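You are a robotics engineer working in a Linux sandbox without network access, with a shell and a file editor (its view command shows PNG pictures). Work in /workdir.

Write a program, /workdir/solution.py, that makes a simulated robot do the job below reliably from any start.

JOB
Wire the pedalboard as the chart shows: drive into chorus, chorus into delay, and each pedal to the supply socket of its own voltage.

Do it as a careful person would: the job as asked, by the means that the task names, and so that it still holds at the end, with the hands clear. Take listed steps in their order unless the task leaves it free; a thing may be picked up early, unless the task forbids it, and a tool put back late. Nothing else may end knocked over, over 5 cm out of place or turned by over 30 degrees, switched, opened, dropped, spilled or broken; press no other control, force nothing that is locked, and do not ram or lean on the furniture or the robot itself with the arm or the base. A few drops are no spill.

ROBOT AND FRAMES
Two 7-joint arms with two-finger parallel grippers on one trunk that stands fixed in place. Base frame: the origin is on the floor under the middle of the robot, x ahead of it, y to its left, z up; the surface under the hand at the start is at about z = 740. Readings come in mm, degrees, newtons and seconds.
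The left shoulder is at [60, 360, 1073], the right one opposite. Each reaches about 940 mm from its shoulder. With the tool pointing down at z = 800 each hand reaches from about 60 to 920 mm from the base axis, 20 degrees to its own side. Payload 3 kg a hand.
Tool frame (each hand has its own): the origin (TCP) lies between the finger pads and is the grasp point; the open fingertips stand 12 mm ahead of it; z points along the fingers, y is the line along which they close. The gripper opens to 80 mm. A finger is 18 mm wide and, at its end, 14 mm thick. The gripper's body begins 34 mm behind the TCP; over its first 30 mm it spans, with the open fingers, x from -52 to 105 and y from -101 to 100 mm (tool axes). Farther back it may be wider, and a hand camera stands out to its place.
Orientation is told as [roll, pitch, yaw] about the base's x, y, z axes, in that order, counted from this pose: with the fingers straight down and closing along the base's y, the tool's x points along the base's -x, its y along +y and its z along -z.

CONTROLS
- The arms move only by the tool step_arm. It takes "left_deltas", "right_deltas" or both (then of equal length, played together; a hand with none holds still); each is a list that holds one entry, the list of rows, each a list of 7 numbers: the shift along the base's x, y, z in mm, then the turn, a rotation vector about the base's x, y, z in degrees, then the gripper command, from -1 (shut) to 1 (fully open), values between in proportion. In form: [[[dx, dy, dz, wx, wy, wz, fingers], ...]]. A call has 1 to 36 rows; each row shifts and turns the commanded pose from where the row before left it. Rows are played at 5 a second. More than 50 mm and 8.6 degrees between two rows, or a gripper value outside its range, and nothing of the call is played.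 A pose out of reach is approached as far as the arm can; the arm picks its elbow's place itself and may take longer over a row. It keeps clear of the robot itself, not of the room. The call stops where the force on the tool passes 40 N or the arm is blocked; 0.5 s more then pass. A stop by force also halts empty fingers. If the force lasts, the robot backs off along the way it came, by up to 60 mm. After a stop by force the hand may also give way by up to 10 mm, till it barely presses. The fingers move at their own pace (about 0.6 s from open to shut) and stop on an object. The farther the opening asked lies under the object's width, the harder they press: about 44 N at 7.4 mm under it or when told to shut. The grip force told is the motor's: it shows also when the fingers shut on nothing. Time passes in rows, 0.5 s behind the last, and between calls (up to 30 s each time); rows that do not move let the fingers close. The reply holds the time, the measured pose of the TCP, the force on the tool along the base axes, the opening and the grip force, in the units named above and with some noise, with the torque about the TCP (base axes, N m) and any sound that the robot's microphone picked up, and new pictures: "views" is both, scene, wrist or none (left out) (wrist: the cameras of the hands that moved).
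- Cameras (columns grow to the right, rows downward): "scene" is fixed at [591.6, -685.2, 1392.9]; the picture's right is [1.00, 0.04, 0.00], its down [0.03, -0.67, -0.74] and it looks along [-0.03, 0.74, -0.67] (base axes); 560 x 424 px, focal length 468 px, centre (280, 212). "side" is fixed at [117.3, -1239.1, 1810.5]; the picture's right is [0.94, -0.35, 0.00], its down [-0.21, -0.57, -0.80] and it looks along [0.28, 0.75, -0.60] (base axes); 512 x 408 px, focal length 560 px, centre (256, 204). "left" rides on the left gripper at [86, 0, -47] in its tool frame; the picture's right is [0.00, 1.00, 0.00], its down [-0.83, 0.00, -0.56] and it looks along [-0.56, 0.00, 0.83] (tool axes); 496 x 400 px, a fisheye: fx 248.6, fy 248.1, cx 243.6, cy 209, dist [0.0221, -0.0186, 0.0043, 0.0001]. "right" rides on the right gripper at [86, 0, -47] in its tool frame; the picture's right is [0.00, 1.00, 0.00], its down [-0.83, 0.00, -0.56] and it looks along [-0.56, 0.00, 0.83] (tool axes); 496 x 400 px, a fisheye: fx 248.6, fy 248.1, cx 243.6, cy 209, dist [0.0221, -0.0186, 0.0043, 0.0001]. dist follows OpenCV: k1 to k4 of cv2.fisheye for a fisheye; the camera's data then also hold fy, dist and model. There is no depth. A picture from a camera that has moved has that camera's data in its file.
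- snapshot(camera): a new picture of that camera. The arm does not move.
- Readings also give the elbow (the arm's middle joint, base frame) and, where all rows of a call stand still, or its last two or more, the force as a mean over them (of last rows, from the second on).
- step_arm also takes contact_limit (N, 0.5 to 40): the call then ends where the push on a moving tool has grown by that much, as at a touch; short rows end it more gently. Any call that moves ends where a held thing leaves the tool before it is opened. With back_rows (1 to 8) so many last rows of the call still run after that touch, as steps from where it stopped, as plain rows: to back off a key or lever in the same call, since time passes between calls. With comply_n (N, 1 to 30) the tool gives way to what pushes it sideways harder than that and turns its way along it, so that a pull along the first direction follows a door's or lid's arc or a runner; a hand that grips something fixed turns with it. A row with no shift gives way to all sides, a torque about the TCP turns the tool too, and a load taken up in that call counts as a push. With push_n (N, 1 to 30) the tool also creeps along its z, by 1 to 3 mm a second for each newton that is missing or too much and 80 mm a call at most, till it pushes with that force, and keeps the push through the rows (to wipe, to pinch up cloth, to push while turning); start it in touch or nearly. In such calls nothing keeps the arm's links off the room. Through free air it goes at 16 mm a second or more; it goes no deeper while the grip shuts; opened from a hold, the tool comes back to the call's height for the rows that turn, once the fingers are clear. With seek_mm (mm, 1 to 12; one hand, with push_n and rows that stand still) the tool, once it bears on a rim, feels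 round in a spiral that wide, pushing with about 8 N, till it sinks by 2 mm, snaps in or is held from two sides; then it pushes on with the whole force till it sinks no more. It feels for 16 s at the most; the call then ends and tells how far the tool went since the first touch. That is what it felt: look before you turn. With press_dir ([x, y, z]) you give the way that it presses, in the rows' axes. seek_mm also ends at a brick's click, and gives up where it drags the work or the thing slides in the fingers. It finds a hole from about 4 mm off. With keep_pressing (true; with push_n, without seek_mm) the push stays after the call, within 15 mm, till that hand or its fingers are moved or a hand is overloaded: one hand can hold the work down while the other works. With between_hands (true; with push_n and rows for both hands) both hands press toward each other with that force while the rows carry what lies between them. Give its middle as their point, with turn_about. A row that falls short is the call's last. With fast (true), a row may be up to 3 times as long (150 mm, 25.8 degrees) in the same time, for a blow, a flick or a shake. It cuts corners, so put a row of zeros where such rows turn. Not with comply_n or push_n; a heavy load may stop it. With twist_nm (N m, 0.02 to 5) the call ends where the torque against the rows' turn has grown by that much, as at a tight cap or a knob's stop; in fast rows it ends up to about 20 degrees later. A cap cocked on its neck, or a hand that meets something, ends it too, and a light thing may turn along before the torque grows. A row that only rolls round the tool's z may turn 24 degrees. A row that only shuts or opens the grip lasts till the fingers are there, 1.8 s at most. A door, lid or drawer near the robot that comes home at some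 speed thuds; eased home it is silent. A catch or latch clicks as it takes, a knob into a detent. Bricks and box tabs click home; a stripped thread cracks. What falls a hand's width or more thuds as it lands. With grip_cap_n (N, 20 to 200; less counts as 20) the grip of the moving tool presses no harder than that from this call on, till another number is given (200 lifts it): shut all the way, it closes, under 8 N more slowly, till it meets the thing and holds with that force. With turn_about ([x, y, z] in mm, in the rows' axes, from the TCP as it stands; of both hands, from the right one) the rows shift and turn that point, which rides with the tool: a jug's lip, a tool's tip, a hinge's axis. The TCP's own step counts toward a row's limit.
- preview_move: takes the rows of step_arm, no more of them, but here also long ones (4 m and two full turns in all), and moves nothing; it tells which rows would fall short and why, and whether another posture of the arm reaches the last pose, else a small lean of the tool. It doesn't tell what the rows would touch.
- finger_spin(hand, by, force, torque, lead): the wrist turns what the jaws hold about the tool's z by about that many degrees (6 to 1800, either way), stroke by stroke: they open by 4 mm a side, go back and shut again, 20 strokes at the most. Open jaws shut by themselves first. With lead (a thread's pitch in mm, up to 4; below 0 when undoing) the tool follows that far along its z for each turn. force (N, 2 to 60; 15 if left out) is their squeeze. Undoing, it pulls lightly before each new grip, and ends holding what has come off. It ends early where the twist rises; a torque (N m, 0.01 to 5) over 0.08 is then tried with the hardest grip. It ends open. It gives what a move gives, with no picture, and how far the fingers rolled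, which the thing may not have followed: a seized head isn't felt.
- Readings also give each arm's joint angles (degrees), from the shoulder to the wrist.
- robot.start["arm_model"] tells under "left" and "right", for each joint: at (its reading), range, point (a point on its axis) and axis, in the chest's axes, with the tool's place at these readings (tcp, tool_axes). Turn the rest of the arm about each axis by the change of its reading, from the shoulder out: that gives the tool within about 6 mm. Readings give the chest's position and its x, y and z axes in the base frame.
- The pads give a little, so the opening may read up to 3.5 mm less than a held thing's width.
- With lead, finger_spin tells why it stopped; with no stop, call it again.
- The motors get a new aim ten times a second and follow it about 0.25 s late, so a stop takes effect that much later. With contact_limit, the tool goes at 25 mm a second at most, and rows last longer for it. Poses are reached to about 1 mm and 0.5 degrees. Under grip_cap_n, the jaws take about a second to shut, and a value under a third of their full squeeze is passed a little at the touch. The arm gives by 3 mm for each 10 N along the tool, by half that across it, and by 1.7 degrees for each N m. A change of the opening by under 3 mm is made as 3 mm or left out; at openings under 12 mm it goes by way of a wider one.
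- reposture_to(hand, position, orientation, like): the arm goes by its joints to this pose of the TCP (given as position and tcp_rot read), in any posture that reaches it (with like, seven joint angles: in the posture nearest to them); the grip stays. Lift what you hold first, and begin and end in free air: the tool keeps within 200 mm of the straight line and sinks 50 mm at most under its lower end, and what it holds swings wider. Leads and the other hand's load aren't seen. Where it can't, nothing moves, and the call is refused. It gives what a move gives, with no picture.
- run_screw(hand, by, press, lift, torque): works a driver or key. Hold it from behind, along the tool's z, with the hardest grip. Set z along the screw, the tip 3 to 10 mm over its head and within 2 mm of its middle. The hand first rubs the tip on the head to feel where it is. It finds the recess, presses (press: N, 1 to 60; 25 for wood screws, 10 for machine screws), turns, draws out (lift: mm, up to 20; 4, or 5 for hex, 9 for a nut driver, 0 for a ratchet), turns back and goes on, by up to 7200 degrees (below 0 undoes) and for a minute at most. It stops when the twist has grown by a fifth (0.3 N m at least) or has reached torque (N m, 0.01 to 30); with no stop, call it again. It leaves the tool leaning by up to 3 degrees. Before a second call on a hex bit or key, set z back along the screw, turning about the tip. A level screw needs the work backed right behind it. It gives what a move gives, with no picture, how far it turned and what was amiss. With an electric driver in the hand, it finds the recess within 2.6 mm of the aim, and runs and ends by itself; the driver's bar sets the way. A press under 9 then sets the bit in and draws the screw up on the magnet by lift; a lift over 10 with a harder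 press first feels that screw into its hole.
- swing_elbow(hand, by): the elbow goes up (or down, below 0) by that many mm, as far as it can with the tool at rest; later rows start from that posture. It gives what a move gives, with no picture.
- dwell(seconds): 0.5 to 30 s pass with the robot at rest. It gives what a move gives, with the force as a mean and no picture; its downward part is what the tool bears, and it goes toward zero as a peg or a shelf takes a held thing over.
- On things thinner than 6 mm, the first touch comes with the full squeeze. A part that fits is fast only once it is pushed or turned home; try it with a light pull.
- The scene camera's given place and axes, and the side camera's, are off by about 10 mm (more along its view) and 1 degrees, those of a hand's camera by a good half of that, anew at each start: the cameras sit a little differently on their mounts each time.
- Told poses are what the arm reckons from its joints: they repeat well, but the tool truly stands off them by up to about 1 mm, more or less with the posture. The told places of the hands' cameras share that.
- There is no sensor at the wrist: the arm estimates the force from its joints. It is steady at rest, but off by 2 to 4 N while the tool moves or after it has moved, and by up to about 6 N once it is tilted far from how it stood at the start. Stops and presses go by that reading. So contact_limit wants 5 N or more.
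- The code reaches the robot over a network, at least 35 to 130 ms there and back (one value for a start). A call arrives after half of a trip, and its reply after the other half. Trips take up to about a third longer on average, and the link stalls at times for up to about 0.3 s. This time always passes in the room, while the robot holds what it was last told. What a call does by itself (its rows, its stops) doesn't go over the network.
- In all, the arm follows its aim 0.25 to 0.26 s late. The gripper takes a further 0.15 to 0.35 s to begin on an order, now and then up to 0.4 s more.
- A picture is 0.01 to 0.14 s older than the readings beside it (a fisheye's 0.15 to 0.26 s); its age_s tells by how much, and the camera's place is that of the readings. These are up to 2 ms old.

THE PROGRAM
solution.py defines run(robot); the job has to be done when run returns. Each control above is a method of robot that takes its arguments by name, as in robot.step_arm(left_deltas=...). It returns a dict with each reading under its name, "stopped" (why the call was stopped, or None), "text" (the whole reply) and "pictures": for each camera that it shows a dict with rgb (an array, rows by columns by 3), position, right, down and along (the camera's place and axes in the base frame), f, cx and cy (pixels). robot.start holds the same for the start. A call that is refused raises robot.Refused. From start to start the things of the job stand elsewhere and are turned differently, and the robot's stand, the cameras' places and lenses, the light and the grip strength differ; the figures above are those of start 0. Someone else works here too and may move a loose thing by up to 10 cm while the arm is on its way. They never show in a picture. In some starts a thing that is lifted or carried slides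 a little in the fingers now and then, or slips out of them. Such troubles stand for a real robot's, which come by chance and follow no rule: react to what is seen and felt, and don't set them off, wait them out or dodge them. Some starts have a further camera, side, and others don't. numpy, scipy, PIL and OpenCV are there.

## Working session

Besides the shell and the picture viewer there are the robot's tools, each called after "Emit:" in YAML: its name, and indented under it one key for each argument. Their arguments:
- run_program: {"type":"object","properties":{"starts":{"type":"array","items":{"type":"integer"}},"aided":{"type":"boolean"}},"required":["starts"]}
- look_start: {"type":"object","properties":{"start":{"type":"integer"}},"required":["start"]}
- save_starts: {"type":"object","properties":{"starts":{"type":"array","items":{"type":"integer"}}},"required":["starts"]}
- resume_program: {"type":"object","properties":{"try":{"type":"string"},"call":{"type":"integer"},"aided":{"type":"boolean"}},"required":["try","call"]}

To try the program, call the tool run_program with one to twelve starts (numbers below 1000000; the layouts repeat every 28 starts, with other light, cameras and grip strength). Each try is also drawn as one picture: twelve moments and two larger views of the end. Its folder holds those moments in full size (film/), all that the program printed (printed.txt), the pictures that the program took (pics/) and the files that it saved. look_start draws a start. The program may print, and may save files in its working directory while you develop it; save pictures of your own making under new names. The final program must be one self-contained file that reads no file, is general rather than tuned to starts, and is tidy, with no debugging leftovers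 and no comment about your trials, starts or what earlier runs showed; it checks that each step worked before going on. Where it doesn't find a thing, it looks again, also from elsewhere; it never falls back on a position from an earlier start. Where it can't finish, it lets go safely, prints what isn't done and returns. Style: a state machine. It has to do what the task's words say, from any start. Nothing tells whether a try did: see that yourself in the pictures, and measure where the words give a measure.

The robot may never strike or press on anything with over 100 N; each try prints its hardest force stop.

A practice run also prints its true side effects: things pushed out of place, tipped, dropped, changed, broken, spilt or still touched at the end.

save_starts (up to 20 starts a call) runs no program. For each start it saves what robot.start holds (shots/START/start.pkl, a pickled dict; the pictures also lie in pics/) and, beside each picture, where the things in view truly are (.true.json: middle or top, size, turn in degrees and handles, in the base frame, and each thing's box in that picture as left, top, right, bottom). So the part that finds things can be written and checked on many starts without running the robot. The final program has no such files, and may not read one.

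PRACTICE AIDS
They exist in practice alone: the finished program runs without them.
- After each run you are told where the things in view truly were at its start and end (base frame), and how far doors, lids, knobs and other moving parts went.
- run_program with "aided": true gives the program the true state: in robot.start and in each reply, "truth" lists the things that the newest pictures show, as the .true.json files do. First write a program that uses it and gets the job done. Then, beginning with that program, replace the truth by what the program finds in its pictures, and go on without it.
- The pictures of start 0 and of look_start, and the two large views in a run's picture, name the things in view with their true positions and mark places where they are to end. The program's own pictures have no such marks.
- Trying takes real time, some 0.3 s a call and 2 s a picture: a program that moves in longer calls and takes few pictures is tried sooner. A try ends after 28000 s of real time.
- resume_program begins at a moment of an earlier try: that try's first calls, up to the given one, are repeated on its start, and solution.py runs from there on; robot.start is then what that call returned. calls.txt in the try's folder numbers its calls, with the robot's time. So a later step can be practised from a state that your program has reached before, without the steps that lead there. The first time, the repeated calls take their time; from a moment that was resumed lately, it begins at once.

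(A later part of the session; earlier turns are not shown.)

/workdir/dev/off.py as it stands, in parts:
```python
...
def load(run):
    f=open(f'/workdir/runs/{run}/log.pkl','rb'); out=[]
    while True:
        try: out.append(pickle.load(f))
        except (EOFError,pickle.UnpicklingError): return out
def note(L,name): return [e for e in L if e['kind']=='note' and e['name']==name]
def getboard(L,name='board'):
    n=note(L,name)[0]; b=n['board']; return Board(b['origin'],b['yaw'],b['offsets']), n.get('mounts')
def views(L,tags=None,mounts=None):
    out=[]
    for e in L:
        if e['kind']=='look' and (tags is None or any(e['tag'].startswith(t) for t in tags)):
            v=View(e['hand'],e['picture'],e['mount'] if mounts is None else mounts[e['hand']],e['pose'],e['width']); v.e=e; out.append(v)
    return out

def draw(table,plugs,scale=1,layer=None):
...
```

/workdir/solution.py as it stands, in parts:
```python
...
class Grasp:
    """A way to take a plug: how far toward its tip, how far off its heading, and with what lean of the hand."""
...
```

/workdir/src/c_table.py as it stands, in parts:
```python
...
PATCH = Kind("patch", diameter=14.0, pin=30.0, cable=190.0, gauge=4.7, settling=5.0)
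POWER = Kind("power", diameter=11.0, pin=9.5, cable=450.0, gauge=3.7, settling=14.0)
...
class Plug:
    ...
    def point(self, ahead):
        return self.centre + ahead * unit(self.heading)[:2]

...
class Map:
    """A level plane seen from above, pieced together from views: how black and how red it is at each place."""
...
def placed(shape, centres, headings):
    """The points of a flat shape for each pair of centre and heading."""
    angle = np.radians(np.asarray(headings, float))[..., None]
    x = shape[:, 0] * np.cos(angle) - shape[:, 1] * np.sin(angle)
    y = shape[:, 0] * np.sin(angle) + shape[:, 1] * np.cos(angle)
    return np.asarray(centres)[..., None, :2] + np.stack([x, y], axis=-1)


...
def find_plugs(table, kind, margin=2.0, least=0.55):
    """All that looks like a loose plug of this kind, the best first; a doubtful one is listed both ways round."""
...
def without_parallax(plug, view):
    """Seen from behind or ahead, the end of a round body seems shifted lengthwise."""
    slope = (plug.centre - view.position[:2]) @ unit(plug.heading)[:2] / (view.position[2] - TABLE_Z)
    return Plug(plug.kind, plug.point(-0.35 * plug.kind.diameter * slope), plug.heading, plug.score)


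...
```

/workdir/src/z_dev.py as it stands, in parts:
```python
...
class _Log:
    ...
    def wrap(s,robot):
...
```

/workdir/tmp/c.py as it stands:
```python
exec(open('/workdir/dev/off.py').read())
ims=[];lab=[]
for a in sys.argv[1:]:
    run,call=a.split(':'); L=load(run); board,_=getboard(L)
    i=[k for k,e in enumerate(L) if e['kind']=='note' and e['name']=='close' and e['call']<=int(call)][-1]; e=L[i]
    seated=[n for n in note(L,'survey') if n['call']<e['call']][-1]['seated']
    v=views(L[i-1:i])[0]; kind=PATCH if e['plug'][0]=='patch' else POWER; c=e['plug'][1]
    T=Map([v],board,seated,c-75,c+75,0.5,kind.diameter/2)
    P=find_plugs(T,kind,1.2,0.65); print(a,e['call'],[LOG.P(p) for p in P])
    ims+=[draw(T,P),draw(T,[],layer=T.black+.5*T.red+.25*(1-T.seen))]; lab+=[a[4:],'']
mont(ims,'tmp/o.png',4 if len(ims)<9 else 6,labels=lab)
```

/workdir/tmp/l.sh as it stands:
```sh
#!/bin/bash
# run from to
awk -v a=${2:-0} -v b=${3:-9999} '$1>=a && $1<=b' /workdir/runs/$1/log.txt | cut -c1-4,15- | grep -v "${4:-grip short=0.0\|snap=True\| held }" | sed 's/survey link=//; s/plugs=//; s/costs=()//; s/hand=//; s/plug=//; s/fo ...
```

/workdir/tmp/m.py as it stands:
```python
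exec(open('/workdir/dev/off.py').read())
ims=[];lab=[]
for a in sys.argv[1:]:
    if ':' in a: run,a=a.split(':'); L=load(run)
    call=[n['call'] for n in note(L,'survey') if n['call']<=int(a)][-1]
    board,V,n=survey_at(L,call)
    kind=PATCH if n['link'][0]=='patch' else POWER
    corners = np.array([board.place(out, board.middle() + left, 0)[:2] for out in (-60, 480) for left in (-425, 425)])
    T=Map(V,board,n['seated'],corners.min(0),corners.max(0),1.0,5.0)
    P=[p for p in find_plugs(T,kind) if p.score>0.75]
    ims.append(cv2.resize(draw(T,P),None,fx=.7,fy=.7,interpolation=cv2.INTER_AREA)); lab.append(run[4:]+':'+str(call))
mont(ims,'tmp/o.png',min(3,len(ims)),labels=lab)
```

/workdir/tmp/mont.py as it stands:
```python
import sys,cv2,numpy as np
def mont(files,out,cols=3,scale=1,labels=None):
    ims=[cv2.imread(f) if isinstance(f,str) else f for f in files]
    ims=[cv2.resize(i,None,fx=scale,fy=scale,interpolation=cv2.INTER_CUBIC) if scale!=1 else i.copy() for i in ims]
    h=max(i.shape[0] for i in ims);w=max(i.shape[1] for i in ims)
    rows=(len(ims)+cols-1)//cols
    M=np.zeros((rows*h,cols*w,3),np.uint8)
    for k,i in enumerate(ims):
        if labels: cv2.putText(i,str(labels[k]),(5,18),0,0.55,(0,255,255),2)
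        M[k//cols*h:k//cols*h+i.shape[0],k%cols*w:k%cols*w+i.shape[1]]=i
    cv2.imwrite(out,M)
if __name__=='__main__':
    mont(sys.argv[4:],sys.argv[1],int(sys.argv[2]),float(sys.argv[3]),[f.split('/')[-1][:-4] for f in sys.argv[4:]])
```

View /workdir/tmp/o.png

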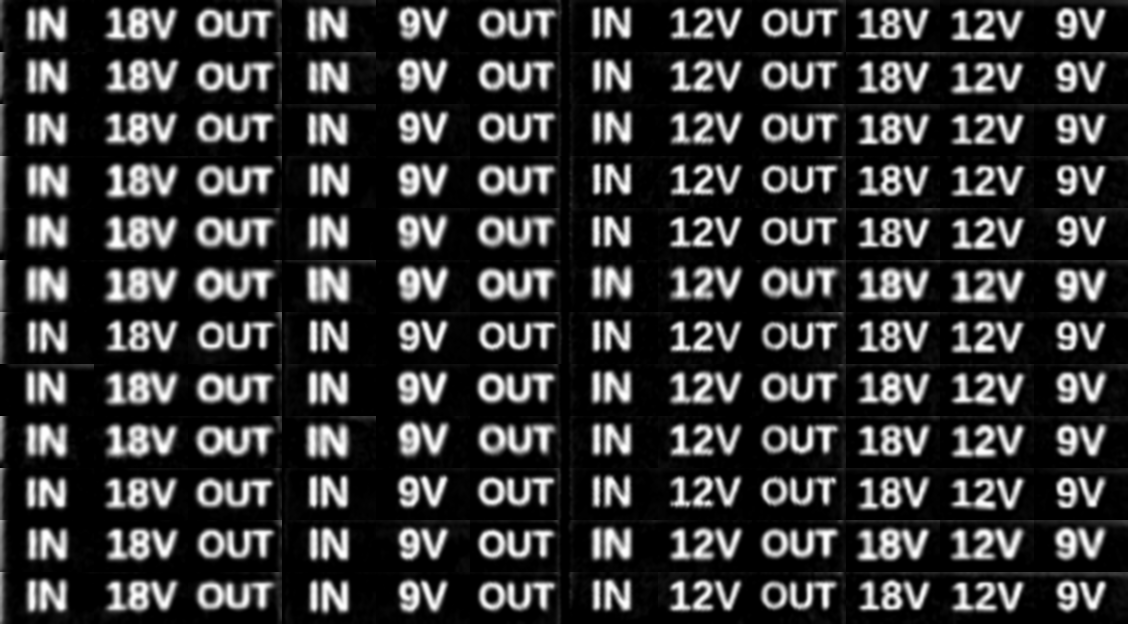

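Emit:
run_program:
  starts: [40,41,29,112,114,115,116,117,121,122,126,128]
  aided: true

```text
start 40: the program ran to its end; ended at 503 s after 249 calls; force stops 0; side effects: none; picture: runs/030_start40/film.png
truly, at the start (base frame, mm): patch lead middle [685.0, 218.0, 743.0]; patch plug middle [711.0, 341.0, 747.0], turned 168.0 degrees; patch plug middle [660.0, 94.0, 747.0], turned -12.0 degrees; patch lead middle [670.0, -271.0, 743.0]; patch plug middle [659.0, -146.0, 747.0], turned -174.0 degrees; patch plug middle [683.0, -396.0, 747.0], turned 6.0 degrees; power lead middle [471.0, -45.0, 742.0]; power plug middle [517.0, 197.0, 745.0], turned 169.0 degrees; power plug middle [425.0, -286.0, 745.0], turned 169.0 degrees; power lead middle [555.0, -164.0, 742.0]; power plug middle [539.0, 82.0, 745.0], turned -176.0 degrees; power plug middle [572.0, -409.0, 745.0], turned -177.0 degrees; power lead middle [583.0, -11.0, 742.0]; power plug middle [570.0, 234.0, 745.0], turned -177.0 degrees; power plug middle [596.0, -256.0, 745.0], turned -177.0 degrees; thumb wheel middle [516.0, -506.0, 758.0], turned -90.0 degrees
truly, at the end (base frame, mm): patch lead middle [603.0, 91.0, 766.0]; patch plug middle [677.0, 119.0, 776.0], turned 92.0 degrees; patch plug middle [677.0, 63.0, 776.0], turned 87.0 degrees; patch lead middle [603.0, -21.0, 766.0]; patch plug middle [677.0, 1.0, 776.0], turned 91.0 degrees; patch plug middle [677.0, -55.0, 776.0], turned 90.0 degrees; power lead middle [542.0, -153.0, 754.0]; power plug middle [667.0, -220.0, 776.0], turned 92.0 degrees; power plug middle [667.0, -86.0, 775.0], turned 102.0 degrees; power lead middle [574.0, -15.0, 754.0]; power plug middle [667.0, 150.0, 776.0], turned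 -87.0 degrees; power plug middle [667.0, -189.0, 776.0], turned 53.0 degrees; power lead middle [558.0, -109.0, 754.0]; power plug middle [667.0, -251.0, 776.0], turned 91.0 degrees; power plug middle [667.0, 32.0, 776.0], turned 88.0 degrees; thumb wheel middle [516.0, -506.0, 758.0], turned -90.0 degrees
The pedalboard is wired.

start 41: the program ran to its end; ended at 504 s after 247 calls; force stops 0; side effects: none; picture: runs/030_start41/film.png
truly, at the start (base frame, mm): patch lead middle [690.0, 232.0, 743.0]; patch plug middle [711.0, 356.0, 747.0], turned 171.0 degrees; patch plug middle [671.0, 107.0, 747.0], turned -9.0 degrees; patch lead middle [737.0, -191.0, 743.0]; patch plug middle [698.0, -72.0, 747.0], turned -165.0 degrees; patch plug middle [793.0, -304.0, 747.0], turned 29.0 degrees; power lead middle [540.0, 9.0, 742.0]; power plug middle [545.0, 255.0, 745.0], turned 179.0 degrees; power plug middle [537.0, -237.0, 745.0], turned -1.0 degrees; power lead middle [574.0, 140.0, 743.0]; power plug middle [615.0, 382.0, 745.0], turned -9.0 degrees; power plug middle [520.0, -99.0, 746.0], turned 175.0 degrees; power lead middle [667.0, -51.0, 742.0]; power plug middle [707.0, 191.0, 745.0], turned 170.0 degrees; power plug middle [626.0, -294.0, 745.0], turned 170.0 degrees; switch ring middle [614.0, -406.0, 757.0], turned -90.0 degrees
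truly, at the end (base frame, mm): patch lead middle [653.0, 191.0, 766.0]; patch plug middle [727.0, 219.0, 776.0], turned 91.0 degrees; patch plug middle [727.0, 163.0, 776.0], turned 88.0 degrees; patch lead middle [653.0, 74.0, 766.0]; patch plug middle [727.0, 45.0, 776.0], turned 90.0 degrees; patch plug middle [727.0, 101.0, 776.0], turned 88.0 degrees; power lead middle [609.0, -6.0, 753.0]; power plug middle [717.0, -151.0, 776.0], turned 95.0 degrees; power plug middle [717.0, 132.0, 776.0], turned -88.0 degrees; power lead middle [624.0, 84.0, 754.0]; power plug middle [717.0, 250.0, 776.0], turned -115.0 degrees; power plug middle [717.0, -89.0, 776.0], turned -90.0 degrees; power lead middle [591.0, -44.0, 755.0]; power plug middle [717.0, 14.0, 776.0], turned -92.0 degrees; power plug middle [717.0, -120.0, 776.0], turned -87.0 degrees; thumb wheel middle [566.0, -406.0, 758.0], turned -90.0 degrees
The pedalboard is wired.

start 29: the program ran to its end; ended at 503 s after 247 calls; force stops 0; side effects: none; picture: runs/030_start29/film.png
truly, at the start (base frame, mm): patch lead middle [668.0, 263.0, 743.0]; patch plug middle [680.0, 388.0, 747.0], turned 175.0 degrees; patch plug middle [658.0, 137.0, 747.0], turned -5.0 degrees; patch lead middle [698.0, -105.0, 743.0]; patch plug middle [721.0, 19.0, 747.0], turned 170.0 degrees; patch plug middle [678.0, -230.0, 747.0], turned -10.0 degrees; power lead middle [524.0, 14.0, 742.0]; power plug middle [505.0, 259.0, 745.0], turned -176.0 degrees; power plug middle [542.0, -231.0, 745.0], turned -176.0 degrees; power lead middle [605.0, 110.0, 742.0]; power plug middle [603.0, 356.0, 745.0], turned -180.0 degrees; power plug middle [606.0, -136.0, 745.0], turned -180.0 degrees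; power lead middle [640.0, 126.0, 742.0]; power plug middle [641.0, 372.0, 745.0], turned 180.0 degrees; power plug middle [638.0, -119.0, 745.0], turned 180.0 degrees; thumb wheel middle [566.0, -406.0, 758.0], turned -90.0 degrees
truly, at the end (base frame, mm): patch lead middle [653.0, 191.0, 766.0]; patch plug middle [727.0, 219.0, 776.0], turned 91.0 degrees; patch plug middle [727.0, 163.0, 776.0], turned 89.0 degrees; patch lead middle [653.0, 79.0, 766.0]; patch plug middle [727.0, 101.0, 776.0], turned 92.0 degrees; patch plug middle [727.0, 45.0, 776.0], turned 90.0 degrees; power lead middle [591.0, -48.0, 756.0]; power plug middle [717.0, 14.0, 776.0], turned -96.0 degrees; power plug middle [717.0, -120.0, 776.0], turned -114.0 degrees; power lead middle [609.0, -5.0, 753.0]; power plug middle [717.0, 132.0, 776.0], turned 94.0 degrees; power plug middle [717.0, -151.0, 776.0], turned -86.0 degrees; power lead middle [624.0, 83.0, 754.0]; power plug middle [717.0, 250.0, 776.0], turned -90.0 degrees; power plug middle [717.0, -89.0, 776.0], turned -92.0 degrees; thumb wheel middle [566.0, -406.0, 758.0], turned -90.0 degrees
The pedalboard is wired.

start 112: the program ran to its end; ended at 594 s after 309 calls; force stops 0; side effects: none; picture: runs/030_start112/film.png
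truly, at the start (base frame, mm): patch lead middle [677.0, 201.0, 743.0]; patch plug middle [685.0, 327.0, 747.0], turned 177.0 degrees; patch plug middle [671.0, 75.0, 747.0], turned -3.0 degrees; patch lead middle [616.0, -186.0, 743.0]; patch plug middle [638.0, -62.0, 747.0], turned 170.0 degrees; patch plug middle [595.0, -310.0, 747.0], turned -10.0 degrees; power lead middle [492.0, -85.0, 742.0]; power plug middle [452.0, 157.0, 745.0], turned -171.0 degrees; power plug middle [532.0, -328.0, 745.0], turned -171.0 degrees; power lead middle [594.0, 129.0, 742.0]; power plug middle [621.0, 373.0, 745.0], turned 174.0 degrees; power plug middle [568.0, -116.0, 745.0], turned 174.0 degrees; power lead middle [650.0, 29.0, 742.0]; power plug middle [651.0, 275.0, 745.0], turned 180.0 degrees; power plug middle [649.0, -217.0, 745.0], turned 180.0 degrees; switch ring middle [564.0, -456.0, 757.0], turned -90.0 degrees
truly, at the end (base frame, mm): patch lead middle [603.0, 22.0, 765.0]; patch plug middle [677.0, 51.0, 776.0], turned -90.0 degrees; patch plug middle [677.0, -5.0, 776.0], turned -89.0 degrees; patch lead middle [602.0, 142.0, 767.0]; patch plug middle [677.0, 113.0, 776.0], turned 91.0 degrees; patch plug middle [677.0, 169.0, 776.0], turned 90.0 degrees; power lead middle [560.0, -51.0, 754.0]; power plug middle [667.0, 82.0, 776.0], turned -91.0 degrees; power plug middle [667.0, -201.0, 776.0], turned -91.0 degrees; power lead middle [574.0, 34.0, 755.0]; power plug middle [667.0, 200.0, 776.0], turned -104.0 degrees; power plug middle [667.0, -139.0, 776.0], turned -83.0 degrees; power lead middle [542.0, -107.0, 755.0]; power plug middle [667.0, -170.0, 776.0], turned -100.0 degrees; power plug middle [667.0, -36.0, 776.0], turned 86.0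 degrees; thumb wheel middle [516.0, -456.0, 758.0], turned -90.0 degrees
The pedalboard is wired.

start 114: the program ran to its end; ended at 584 s after 286 calls; force stops 0; side effects: none; picture: runs/030_start114/film.png
truly, at the start (base frame, mm): patch lead middle [727.0, 93.0, 743.0]; patch plug middle [751.0, 216.0, 747.0], turned 166.0 degrees; patch plug middle [708.0, -31.0, 747.0], turned -10.0 degrees; patch lead middle [682.0, -280.0, 743.0]; patch plug middle [687.0, -154.0, 747.0], turned 178.0 degrees; patch plug middle [679.0, -406.0, 747.0], turned -2.0 degrees; power lead middle [530.0, -15.0, 742.0]; power plug middle [527.0, 231.0, 745.0], turned -179.0 degrees; power plug middle [533.0, -261.0, 745.0], turned -179.0 degrees; power lead middle [677.0, -13.0, 742.0]; power plug middle [648.0, 225.0, 745.0], turned -3.0 degrees; power plug middle [706.0, -250.0, 745.0], turned -7.0 degrees; power lead middle [651.0, -194.0, 743.0]; power plug middle [711.0, 42.0, 746.0], turned 179.0 degrees; power plug middle [604.0, -435.0, 745.0], turned -11.0 degrees; thumb wheel middle [566.0, -556.0, 758.0], turned -90.0 degrees
truly, at the end (base frame, mm): patch lead middle [653.0, -69.0, 767.0]; patch plug middle [727.0, -105.0, 776.0], turned 90.0 degrees; patch plug middle [727.0, -49.0, 776.0], turned 90.0 degrees; patch lead middle [652.0, 42.0, 766.0]; patch plug middle [727.0, 13.0, 776.0], turned 90.0 degrees; patch plug middle [727.0, 69.0, 776.0], turned 88.0 degrees; power lead middle [610.0, -153.0, 753.0]; power plug middle [717.0, -301.0, 776.0], turned -107.0 degrees; power plug middle [717.0, -18.0, 776.0], turned 93.0 degrees; power lead middle [592.0, -208.0, 755.0]; power plug middle [717.0, -270.0, 776.0], turned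 -92.0 degrees; power plug middle [717.0, -136.0, 776.0], turned 82.0 degrees; power lead middle [624.0, -65.0, 754.0]; power plug middle [717.0, 100.0, 776.0], turned -101.0 degrees; power plug middle [717.0, -239.0, 776.0], turned -8.0 degrees; thumb wheel middle [566.0, -556.0, 758.0], turned -90.0 degrees
The pedalboard is wired.

start 115: the program ran to its end; ended at 587 s after 283 calls; force stops 0; side effects: none; picture: runs/030_start115/film.png
truly, at the start (base frame, mm): patch lead middle [659.0, 313.0, 743.0]; patch plug middle [692.0, 435.0, 747.0], turned -17.0 degrees; patch plug middle [639.0, 189.0, 747.0], turned 175.0 degrees; patch lead middle [646.0, -17.0, 749.0]; patch plug middle [649.0, 108.0, 747.0], turned 175.0 degrees; patch plug middle [669.0, -140.0, 747.0], turned 11.0 degrees; power lead middle [608.0, 248.0, 743.0]; power plug middle [573.0, 491.0, 746.0], turned -171.0 degrees; power plug middle [646.0, 5.0, 745.0], turned 5.0 degrees; power lead middle [541.0, 212.0, 742.0]; power plug middle [532.0, 457.0, 745.0], turned -178.0 degrees; power plug middle [551.0, -34.0, 745.0], turned -178.0 degrees; power lead middle [626.0, 52.0, 744.0]; power plug middle [645.0, 295.0, 746.0], turned -161.0 degrees; power plug middle [600.0, -192.0, 745.0], turned -2.0 degrees; bridge middle [670.0, -360.0, 746.0], turned -90.0 degrees
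truly, at the end (base frame, mm): patch lead middle [602.0, 120.0, 768.0]; patch plug middle [677.0, 151.0, 776.0], turned -90.0 degrees; patch plug middle [677.0, 95.0, 776.0], turned -89.0 degrees; patch lead middle [603.0, 241.0, 766.0]; patch plug middle [677.0, 213.0, 776.0], turned -90.0 degrees; patch plug middle [677.0, 269.0, 776.0], turned -90.0 degrees; power lead middle [559.0, 42.0, 753.0]; power plug middle [667.0, 182.0, 776.0], turned 93.0 degrees; power plug middle [667.0, -101.0, 776.0], turned -82.0 degrees; power lead middle [542.0, -1.0, 755.0]; power plug middle [667.0, -70.0, 776.0], turned 110.0 degrees; power plug middle [667.0, 64.0, 776.0], turned 91.0 degrees; power lead middle [576.0, 128.0, 756.0]; power plug middle [667.0, -39.0, 776.0], turned -90.0 degrees; power plug middle [667.0, 300.0, 776.0], turned 102.0 degrees; thumb wheel middle [516.0, -356.0, 758.0], turned -90.0 degrees
The pedalboard is wired.

start 116: the program ran to its end; ended at 566 s after 270 calls; force stops 0; side effects: none; picture: runs/030_start116/film.png
truly, at the start (base frame, mm): patch lead middle [735.0, 203.0, 743.0]; patch plug middle [721.0, 329.0, 747.0], turned -173.0 degrees; patch plug middle [750.0, 78.0, 747.0], turned 7.0 degrees; patch lead middle [774.0, -223.0, 743.0]; patch plug middle [756.0, -98.0, 747.0], turned -169.0 degrees; patch plug middle [791.0, -348.0, 747.0], turned 8.0 degrees; power lead middle [595.0, 85.0, 742.0]; power plug middle [592.0, 330.0, 745.0], turned -179.0 degrees; power plug middle [598.0, -161.0, 745.0], turned -179.0 degrees; power lead middle [648.0, -66.0, 742.0]; power plug middle [656.0, 179.0, 745.0], turned 178.0 degrees; power plug middle [640.0, -312.0, 745.0], turned 178.0 degrees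; power lead middle [695.0, 39.0, 742.0]; power plug middle [651.0, 279.0, 745.0], turned -167.0 degrees; power plug middle [673.0, -194.0, 745.0], turned -25.0 degrees; thumb wheel middle [616.0, -456.0, 758.0], turned -90.0 degrees
truly, at the end (base frame, mm): patch lead middle [703.0, 141.0, 765.0]; patch plug middle [777.0, 169.0, 776.0], turned 91.0 degrees; patch plug middle [777.0, 113.0, 776.0], turned 89.0 degrees; patch lead middle [703.0, 24.0, 765.0]; patch plug middle [777.0, -5.0, 776.0], turned 92.0 degrees; patch plug middle [777.0, 51.0, 776.0], turned 90.0 degrees; power lead middle [675.0, 33.0, 754.0]; power plug middle [767.0, -139.0, 776.0], turned 101.0 degrees; power plug middle [767.0, 200.0, 776.0], turned -83.0 degrees; power lead middle [659.0, -56.0, 754.0]; power plug middle [767.0, 82.0, 776.0], turned 94.0 degrees; power plug middle [767.0, -201.0, 776.0], turned 53.0 degrees; power lead middle [641.0, -103.0, 755.0]; power plug middle [767.0, -36.0, 776.0], turned 99.0 degrees; power plug middle [767.0, -170.0, 776.0], turned 87.0 degrees; thumb wheel middle [616.0, -456.0, 758.0], turned -90.0 degrees
The pedalboard is wired.

start 117: the program ran to its end; ended at 599 s after 287 calls; force stops 0; side effects: none; picture: runs/030_start117/film.png
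truly, at the start (base frame, mm): patch lead middle [772.0, 170.0, 743.0]; patch plug middle [780.0, 296.0, 747.0], turned 177.0 degrees; patch plug middle [767.0, 44.0, 747.0], turned -2.0 degrees; patch lead middle [665.0, -193.0, 745.0]; patch plug middle [574.0, -107.0, 747.0], turned 51.0 degrees; patch plug middle [731.0, -299.0, 747.0], turned -151.0 degrees; power lead middle [570.0, -2.0, 742.0]; power plug middle [600.0, 242.0, 745.0], turned 173.0 degrees; power plug middle [540.0, -246.0, 745.0], turned -6.0 degrees; power lead middle [749.0, -107.0, 742.0]; power plug middle [704.0, 132.0, 745.0], turned 5.0 degrees; power plug middle [796.0, -346.0, 745.0], turned -166.0 degrees; power lead middle [755.0, 69.0, 743.0]; power plug middle [745.0, 314.0, 745.0], turned -179.0 degrees; power plug middle [767.0, -176.0, 746.0], turned -12.0 degrees; thumb wheel middle [616.0, -506.0, 758.0], turned -90.0 degrees
truly, at the end (base frame, mm): patch lead middle [703.0, -22.0, 765.0]; patch plug middle [777.0, 1.0, 776.0], turned -91.0 degrees; patch plug middle [777.0, -55.0, 776.0], turned -89.0 degrees; patch lead middle [702.0, 88.0, 769.0]; patch plug middle [777.0, 119.0, 776.0], turned -90.0 degrees; patch plug middle [777.0, 63.0, 776.0], turned -90.0 degrees; power lead middle [659.0, -106.0, 754.0]; power plug middle [767.0, -251.0, 776.0], turned -97.0 degrees; power plug middle [767.0, 32.0, 776.0], turned 84.0 degrees; power lead middle [642.0, -151.0, 754.0]; power plug middle [767.0, -86.0, 776.0], turned -90.0 degrees; power plug middle [767.0, -220.0, 776.0], turned -90.0 degrees; power lead middle [674.0, -17.0, 755.0]; power plug middle [767.0, 150.0, 776.0], turned 105.0 degrees; power plug middle [767.0, -189.0, 776.0], turned 66.0 degrees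; thumb wheel middle [616.0, -506.0, 758.0], turned -90.0 degrees
The pedalboard is wired.

start 121: the program ran to its end; ended at 690 s after 329 calls; force stops 0; side effects: none; picture: runs/030_start121/film.png
truly, at the start (base frame, mm): patch lead middle [761.0, 249.0, 743.0]; patch plug middle [767.0, 375.0, 747.0], turned 178.0 degrees; patch plug middle [758.0, 123.0, 747.0], turned -2.0 degrees; patch lead middle [743.0, -171.0, 743.0]; patch plug middle [764.0, -47.0, 747.0], turned 171.0 degrees; patch plug middle [723.0, -296.0, 747.0], turned -9.0 degrees; power lead middle [713.0, 181.0, 742.0]; power plug middle [699.0, 425.0, 745.0], turned 7.0 degrees; power plug middle [709.0, -64.0, 745.0], turned -172.0 degrees; power lead middle [605.0, 16.0, 742.0]; power plug middle [555.0, 257.0, 745.0], turned -169.0 degrees; power plug middle [654.0, -224.0, 745.0], turned -169.0 degrees; power lead middle [693.0, 86.0, 743.0]; power plug middle [673.0, 323.0, 745.0], turned 169.0 degrees; power plug middle [709.0, -153.0, 745.0], turned -10.0 degrees; thumb wheel middle [616.0, -406.0, 758.0], turned -90.0 degrees
truly, at the end (base frame, mm): patch lead middle [703.0, 191.0, 766.0]; patch plug middle [777.0, 219.0, 776.0], turned 90.0 degrees; patch plug middle [777.0, 163.0, 776.0], turned 86.0 degrees; patch lead middle [703.0, 74.0, 765.0]; patch plug middle [777.0, 45.0, 776.0], turned 92.0 degrees; patch plug middle [777.0, 101.0, 776.0], turned 87.0 degrees; power lead middle [674.0, 83.0, 755.0]; power plug middle [767.0, 250.0, 776.0], turned -93.0 degrees; power plug middle [767.0, -89.0, 776.0], turned -83.0 degrees; power lead middle [646.0, -77.0, 758.0]; power plug middle [767.0, 14.0, 776.0], turned -93.0 degrees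; power plug middle [767.0, -120.0, 776.0], turned 68.0 degrees; power lead middle [659.0, -14.0, 755.0]; power plug middle [767.0, 132.0, 776.0], turned 89.0 degrees; power plug middle [767.0, -151.0, 776.0], turned 90.0 degrees; thumb wheel middle [616.0, -406.0, 758.0], turned -90.0 degrees
CARRY: the plug has left the fingers
The pedalboard is wired.

start 122: the program ran to its end; ended at 556 s after 268 calls; force stops 0; side effects: none; picture: runs/030_start122/film.png
truly, at the start (base frame, mm): patch lead middle [670.0, 243.0, 743.0]; patch plug middle [686.0, 367.0, 747.0], turned 173.0 degrees; patch plug middle [656.0, 117.0, 747.0], turned -7.0 degrees; patch lead middle [647.0, -109.0, 743.0]; patch plug middle [659.0, 17.0, 747.0], turned 175.0 degrees; patch plug middle [637.0, -234.0, 747.0], turned -5.0 degrees; power lead middle [544.0, -100.0, 743.0]; power plug middle [468.0, 133.0, 745.0], turned -160.0 degrees; power plug middle [608.0, -337.0, 745.0], turned 16.0 degrees; power lead middle [516.0, -24.0, 744.0]; power plug middle [482.0, 220.0, 745.0], turned 11.0 degrees; power plug middle [546.0, -268.0, 745.0], turned -175.0 degrees; power lead middle [559.0, -47.0, 743.0]; power plug middle [586.0, 197.0, 745.0], turned 176.0 degrees; power plug middle [507.0, -286.0, 745.0], turned -12.0 degrees; switch ring middle [564.0, -456.0, 757.0], turned -90.0 degrees
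truly, at the end (base frame, mm): patch lead middle [603.0, 141.0, 766.0]; patch plug middle [677.0, 169.0, 776.0], turned 90.0 degrees; patch plug middle [677.0, 113.0, 776.0], turned 85.0 degrees; patch lead middle [602.0, 22.0, 767.0]; patch plug middle [677.0, -5.0, 776.0], turned 90.0 degrees; patch plug middle [677.0, 51.0, 776.0], turned 90.0 degrees; power lead middle [575.0, 34.0, 754.0]; power plug middle [667.0, 200.0, 776.0], turned 95.0 degrees; power plug middle [667.0, -139.0, 776.0], turned 87.0 degrees; power lead middle [559.0, -54.0, 754.0]; power plug middle [667.0, 82.0, 776.0], turned -93.0 degrees; power plug middle [667.0, -201.0, 776.0], turned 88.0 degrees; power lead middle [542.0, -105.0, 755.0]; power plug middle [667.0, -170.0, 776.0], turned 94.0 degrees; power plug middle [667.0, -36.0, 776.0], turned 87.0 degrees; thumb wheel middle [516.0, -456.0, 758.0], turned -90.0 degrees
The pedalboard is wired.

start 126: the program ran to its end; ended at 602 s after 287 calls; force stops 0; side effects: none; picture: runs/030_start126/film.png
truly, at the start (base frame, mm): patch lead middle [784.0, 304.0, 743.0]; patch plug middle [823.0, 424.0, 747.0], turned 161.0 degrees; patch plug middle [753.0, 182.0, 747.0], turned -14.0 degrees; patch lead middle [747.0, -47.0, 743.0]; patch plug middle [727.0, 78.0, 747.0], turned -170.0 degrees; patch plug middle [769.0, -171.0, 747.0], turned 10.0 degrees; power lead middle [572.0, 79.0, 742.0]; power plug middle [597.0, 324.0, 745.0], turned 174.0 degrees; power plug middle [547.0, -165.0, 745.0], turned 174.0 degrees; power lead middle [633.0, -28.0, 742.0]; power plug middle [632.0, 218.0, 745.0], turned -180.0 degrees; power plug middle [634.0, -274.0, 745.0], turned -180.0 degrees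; power lead middle [671.0, -24.0, 742.0]; power plug middle [674.0, 221.0, 745.0], turned 179.0 degrees; power plug middle [667.0, -270.0, 745.0], turned 179.0 degrees; thumb wheel middle [616.0, -406.0, 758.0], turned -90.0 degrees
truly, at the end (base frame, mm): patch lead middle [703.0, 191.0, 765.0]; patch plug middle [777.0, 219.0, 776.0], turned 91.0 degrees; patch plug middle [777.0, 163.0, 776.0], turned -39.0 degrees; patch lead middle [702.0, 70.0, 769.0]; patch plug middle [777.0, 101.0, 776.0], turned -90.0 degrees; patch plug middle [777.0, 45.0, 776.0], turned -90.0 degrees; power lead middle [674.0, 84.0, 755.0]; power plug middle [766.0, 250.0, 777.0], turned -112.0 degrees; power plug middle [767.0, -89.0, 776.0], turned -83.0 degrees; power lead middle [642.0, -56.0, 755.0]; power plug middle [767.0, 14.0, 777.0], turned -96.0 degrees; power plug middle [767.0, -120.0, 776.0], turned -77.0 degrees; power lead middle [659.0, -3.0, 754.0]; power plug middle [767.0, 132.0, 776.0], turned 128.0 degrees; power plug middle [767.0, -151.0, 776.0], turned 80.0 degrees; thumb wheel middle [616.0, -406.0, 758.0], turned -90.0 degrees
The pedalboard is wired.

start 128: the program ran to its end; ended at 535 s after 269 calls; force stops 0; side effects: none; picture: runs/030_start128/film.png
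truly, at the start (base frame, mm): patch lead middle [649.0, 247.0, 743.0]; patch plug middle [684.0, 368.0, 747.0], turned 165.0 degrees; patch plug middle [622.0, 124.0, 747.0], turned -10.0 degrees; patch lead middle [640.0, -173.0, 743.0]; patch plug middle [653.0, -48.0, 747.0], turned 175.0 degrees; patch plug middle [630.0, -299.0, 747.0], turned -5.0 degrees; power lead middle [538.0, 129.0, 743.0]; power plug middle [573.0, 372.0, 745.0], turned 173.0 degrees; power plug middle [492.0, -112.0, 746.0], turned -28.0 degrees; power lead middle [500.0, -30.0, 742.0]; power plug middle [465.0, 212.0, 745.0], turned -173.0 degrees; power plug middle [553.0, -269.0, 745.0], turned 10.0 degrees; power lead middle [672.0, -36.0, 742.0]; power plug middle [674.0, 210.0, 745.0], turned 178.0 degrees; power plug middle [685.0, -282.0, 745.0], turned 11.0 degrees; switch ring middle [564.0, -456.0, 757.0], turned -90.0 degrees
truly, at the end (base frame, mm): patch lead middle [603.0, 141.0, 766.0]; patch plug middle [677.0, 169.0, 776.0], turned 91.0 degrees; patch plug middle [677.0, 113.0, 776.0], turned 87.0 degrees; patch lead middle [603.0, 23.0, 766.0]; patch plug middle [677.0, -5.0, 776.0], turned 91.0 degrees; patch plug middle [677.0, 51.0, 776.0], turned 89.0 degrees; power lead middle [573.0, 33.0, 755.0]; power plug middle [667.0, 200.0, 776.0], turned -90.0 degrees; power plug middle [667.0, -139.0, 776.0], turned -86.0 degrees; power lead middle [559.0, -54.0, 754.0]; power plug middle [667.0, 82.0, 776.0], turned -93.0 degrees; power plug middle [667.0, -201.0, 776.0], turned -87.0 degrees; power lead middle [541.0, -101.0, 754.0]; power plug middle [667.0, -36.0, 776.0], turned -91.0 degrees; power plug middle [667.0, -170.0, 776.0], turned -89.0 degrees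; thumb wheel middle [516.0, -456.0, 758.0], turned -90.0 degrees
The pedalboard is wired.
```

```bash
cd /workdir; cp -r src old/v030; bash tmp/l.sh 030_start121 | grep -B5 -A12 "!!" | cut -c1-140; echo; grep "HEARD\|STOP\|preview\|snap=False\|RAKE" runs/030_*/log.txt | sed 's|runs/030_start||; s|/log.txt||' | cut -c1-130;  grep -h "gaps" runs/030_*/log.txt | cut -c20-
```

```text
211 close (435,135@111:0.90)
226 power n=11 (656,321@77:0.92 688,-147@-56:0.90) exp=None
228 PLAN right 688,-147@-56:0.90 g=(-4 12 -10 0) yaw=-44.5 to=(supply 1) cost=16.9
230 close (686,-145@-57:0.87)
235 HEARD tag=carry what=pop, pop, thud
235 !! the plug has left the fingers
236 HEARD tag=recover what=thud, thud
242 gaps gaps=(0.5 0.5 0.5 0.5 0 0 None None)
248 power n=6 (656,320@68:0.91 603,-109@-46:0.88) exp=None
250 PLAN left 656,320@68:0.91 g=(-4 12 0 0) yaw=80.1 to=(chorus 1) cost=4.7
252 close (656,323@70:0.99)
269 power n=8 (404,-177@-125:0.87) costs=(38 55.9 58.7) exp=[ 421.6 -176.3]
271 PLAN right 404,-177@-125:0.87 g=(-4 0 10 180) yaw=54.8 to=(supply 2) cost=14.5
273 close (406,-173@-125:0.95)
288 power n=4 (439,104@-27:0.90) exp=None
290 PLAN right 439,104@-27:0.90 g=(-4 0 0 0) yaw=-27 to=(supply 1) cost=4.5
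292 close (441,104@-24:0.93)
309 power n=6 (445,172@125:0.88) costs=(4.2 45 45.5) exp=[420.9 189.4]

115: 40   45   96 PLAN RAKE hand=left a=[661.5  53.7 755.4   0.  -20.    0.1] b=[519.   17.9 755.4   0.  -20.    0.1] cost=0.2
116: 72  121  212 seek off=[-7.6  0.5 -0.4  0.3  0.6  0.1] snap=False w=12.9
116:117  207  349 seek off=[-7.9  0.7 -0.2  1.   0.4  0. ] snap=False w=12.9
117:134  254  433 seek off=[-5.5  0.2 -0.  -0.7  0.7 -0.5] snap=False w=12.9
121:235  473  812 HEARD tag=carry what=pop, pop, thud
121:236  475  815 HEARD tag=recover what=thud, thud
126: 39   44   98 PLAN RAKE hand=left a=[752.9  14.4 755.4   0.  -20.   -0. ] b=[620.8 -18.6 755.4   0.  -20.   -0. ] cost=0.0
126: 52   68  129 PLAN RAKE hand=right a=[ 763.2 -119.1  755.4    0.   -20.    -0. ] b=[620.8 -83.4 755.4   0.  -20.   -0. ] cost=
126: 65   91  161 PLAN RAKE hand=left a=[714.3   7.2 755.4   0.  -20.   -0. ] b=[620.8 -16.1 755.4   0.  -20.   -0. ] cost=0.0
126:111  196  341 seek off=[-5.9  0.6 -0.3  0.6 -0.1  0.2] snap=False w=12.4
40:115  202  376 seek off=[-8.4  0.6 -0.  -0.2  0.2 -0.1] snap=False w=12.8
gaps=(0.0 0.5 0.0 0.0 -0.5 -0.5 0.5 -0.5 0.5 -0.5)
gaps=(0.0 0.5 0.5 0.5 0.0 -0.5 0.5 -0.5 0.0 -0.5)
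gaps=(0.5 0.5 1.0 1.0 -0.5 0.0 0.5 0.0 0.5 0.5)
gaps=(0.0 0.0 0.5 0.5 0.0 0.5 0.5 -0.5 0.0 -0.5)
gaps=(0.0 0.5 0.0 0.5 0.0 0.5 0.5 -0.5 0.5 -0.5)
gaps=(0.5 0.5 0.5 0.5 0.0 0.0 None None)
gaps=(0.5 0.5 1.0 0.5 0.5 0.5 0.5 0.5 1.0 0.5)
gaps=(0.5 0.5 0.0 0.5 0.0 1.0 1.0 0.0 0.5 0.5)
gaps=(0.5 1.0 1.0 0.5 1.0 0.0 1.0 0.5 1.0 0.5)
gaps=(0.0 1.0 1.0 1.0 -0.5 1.0 0.0 0.5 1.5 0.5)
gaps=(0.0 0.5 0.5 0.0 0.5 0.5 0.5 0.0 0.5 0.0)
gaps=(0.0 0.0 0.0 0.5 -0.5 0.5 0.0 0.0 0.0 0.5)
gaps=(0.0 0.0 0.0 0.0 0.0 0.0 0.0 -0.5 0.5 0.0)
```

```bash
cd /workdir; python3 tmp/c.py 030_start121:230; cp tmp/o.png tmp/a.png; python3 tmp/m.py 030_start121:226 248 288; python3 - <<'E'
exec(open('dev/off.py').read())
L=load('030_start121')
for e in L:
    if e['kind']=='move' and 229<=e['call']<=237:
        r=e['reading']; print(e['call'],e['tag'],r['right_position'],r['right_tcp_rot'],r['right_width'],r['right_contact_force'],r.get('heard'),(e['stopped'] or '')[:30])
E
bash tmp/l.sh 030_start121 130 226 | cut -c1-130
```

```text
030_start121:230 230 ['688,-147@-57:0.87', '644,-90@131:0.72', '682,-137@120:0.69', '653,-103@-62:0.65']
229 approach [684.9, -143.3, 840.2] [-0.2, -9.9, -44.4] 80.0 [0.0, 0.8, 2.3] None 
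231 grip [684.6, -141.8, 835.5] [-0.2, -9.9, -44.9] 26.6 [0.0, -0.8, 2.3] None 
232 grip [684.4, -141.9, 771.5] [0.4, -10.1, -45.5] 26.6 [0.5, -0.5, 2.2] None 
233 grip [684.2, -141.4, 757.0] [-0.1, -9.9, -44.9] 26.6 [0.0, 0.4, 1.6] None 
234 grip [684.3, -141.3, 757.8] [-0.1, -10.0, -44.9] 9.2 [-0.5, 0.3, 4.0] None 
235 carry [479.4, 146.3, 1259.3] [-0.2, -9.9, -37.5] 1.4 [0.6, 0.0, 0.7] pop, pop, thud 
236 recover [479.6, 146.3, 1259.2] [-0.2, -9.9, -37.5] 8.9 [0.6, 0.0, 0.8] thud, thud 
237 check_sockets [795.5, -42.5, 899.6] [0.1, -4.2, 0.4] 80.0 [0.4, -0.5, 1.0] None 
144 power n=10 (655,-224@-77:0.99 554,259@101:0.94 710,-154@-95:0.98 672,323@77:0.92 700,427@98:1.00 706,-61@-88:0.72) exp=None
146 PLAN left 700,427@98:1.00 g=(-4 0 0 0) yaw=97.9 to=(drive 1) cost=1.1
148 close (699,428@98:1.00)
166 power n=12 (427,-38@-124:0.99) costs=(-47.8 -18.1 -13) exp=[421.4 -58.3]
168 PLAN right 427,-38@-124:0.99 g=(-4 0 10 180) yaw=56.5 to=(supply 0) cost=5.9
170 close (426,-39@-123:0.94)
186 power n=8 (655,-223@-77:0.98 554,259@98:0.93 687,-147@-55:0.97 656,321@76:0.93) exp=None
188 PLAN right 655,-223@-77:0.98 g=(-4 0 0 0) yaw=-77.1 to=(supply 2) cost=1.3
190 close (655,-223@-79:0.91)
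207 power n=6 (435,134@111:0.87) costs=(-8.3 34 37.4) exp=[421. 158.4]
209 PLAN left 435,134@111:0.87 g=(-4 -12 10 -180) yaw=-81.2 to=(chorus 1) cost=14.3
211 close (435,135@111:0.90)
226 power n=11 (656,321@77:0.92 688,-147@-56:0.90) exp=None
```

View /workdir/tmp/a.png

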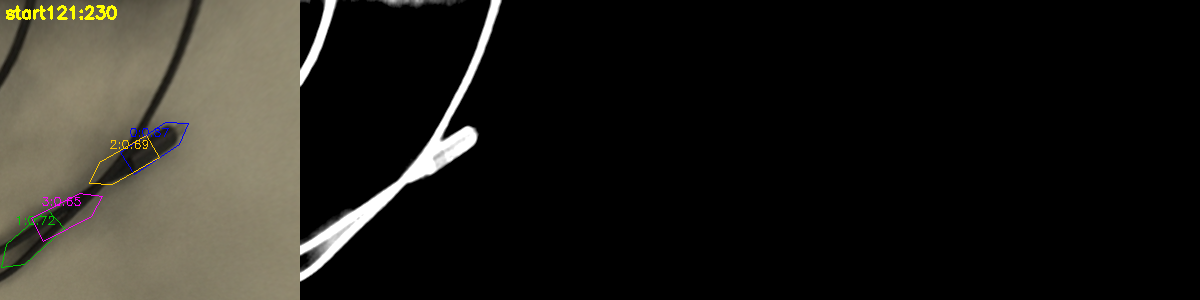

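View /workdir/tmp/o.png

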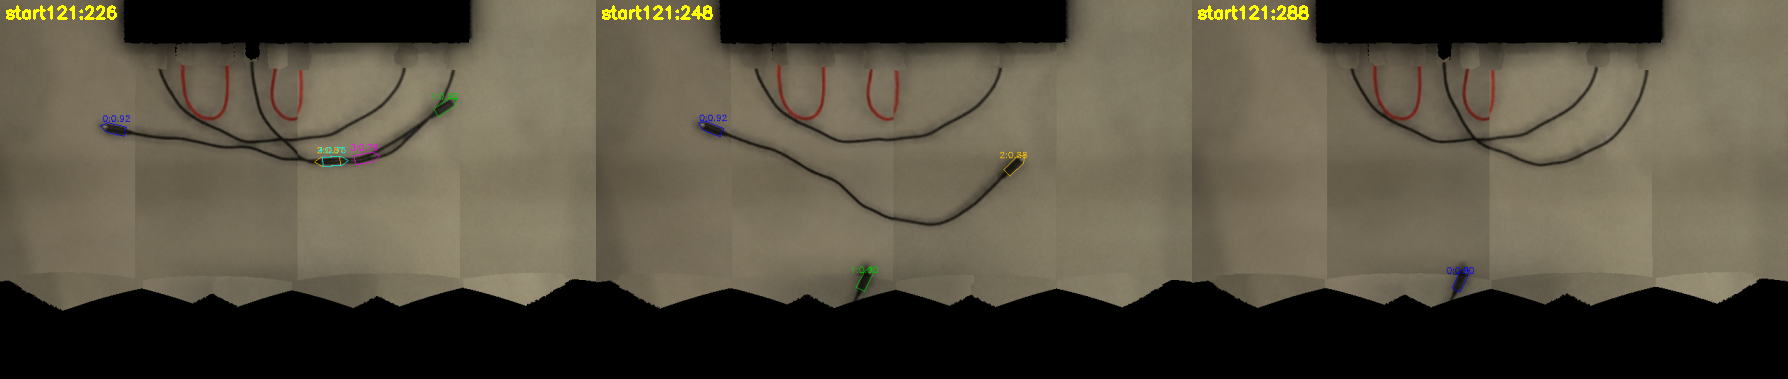

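```bash
cd /workdir; cat > tmp/cr.py <<'E'
exec(open('/workdir/dev/off.py').read())
import re
ims=[];lab=[];tot=0
for path in sorted(sum((glob.glob(f'/workdir/runs/{r}_start*') for r in sys.argv[1:]),[])):
    run=os.path.basename(path); lines=open(path+'/log.txt').read().split('\n'); L=None
    for k,l in enumerate(lines):
        if ' grip ' in l: tot+=1
        if 'crowded=True' in l:
            L=L or load(run); board,_=getboard(L); call=int(l.split()[0])
            plan=[x for x in lines[:k] if 'PLAN' in x][-1]; g=[float(x) for x in re.search(r'g=\((.*?)\)',plan).group(1).split()]
            i=[j for j,e in enumerate(L) if e['kind']=='note' and e['name']=='close' and e['call']<=call][-1]; e=L[i]
            seated=[n for n in note(L,'survey') if n['call']<e['call']][-1]['seated']
            v=views(L[i-1:i])[0]; kind=PATCH if e['plug'][0]=='patch' else POWER; c=e['plug'][1]
            T=Map([v],board,seated,c-45,c+45,0.5,kind.diameter/2)
            P=[without_parallax(p,v) for p in find_plugs(T,kind,1.2,0.72)]; p=min(P,key=lambda p:np.linalg.norm(p.centre-c)+abs(wrap(p.heading-e['plug'][2]))/3); G=Grasp(p,*g)
            im=draw(T,[]); H,W=im.shape[:2]
            for s in (-1,1):
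                q=placed(np.array([[-9,0],[9,0],[9,14],[-9,14]])*[1,s]+[0,s*G.opening/2],p.point(G.ahead),p.heading+G.skew)
                cv2.polylines(im,[np.round(np.array([W-1,H-1])-((q-T.low)/T.step)[...,::-1]).astype(np.int32)],True,(255,255,0),1)
            ims.append(im); lab.append('%s:%d n%d c%s'%(run[9:],e['call'],len(seated),plan.split('cost=')[1].split('.')[0]))
print(tot,len(ims))
mont(ims,'tmp/o.png',10,labels=lab)
E
python3 tmp/cr.py 029 030
```

```text
266 14
```

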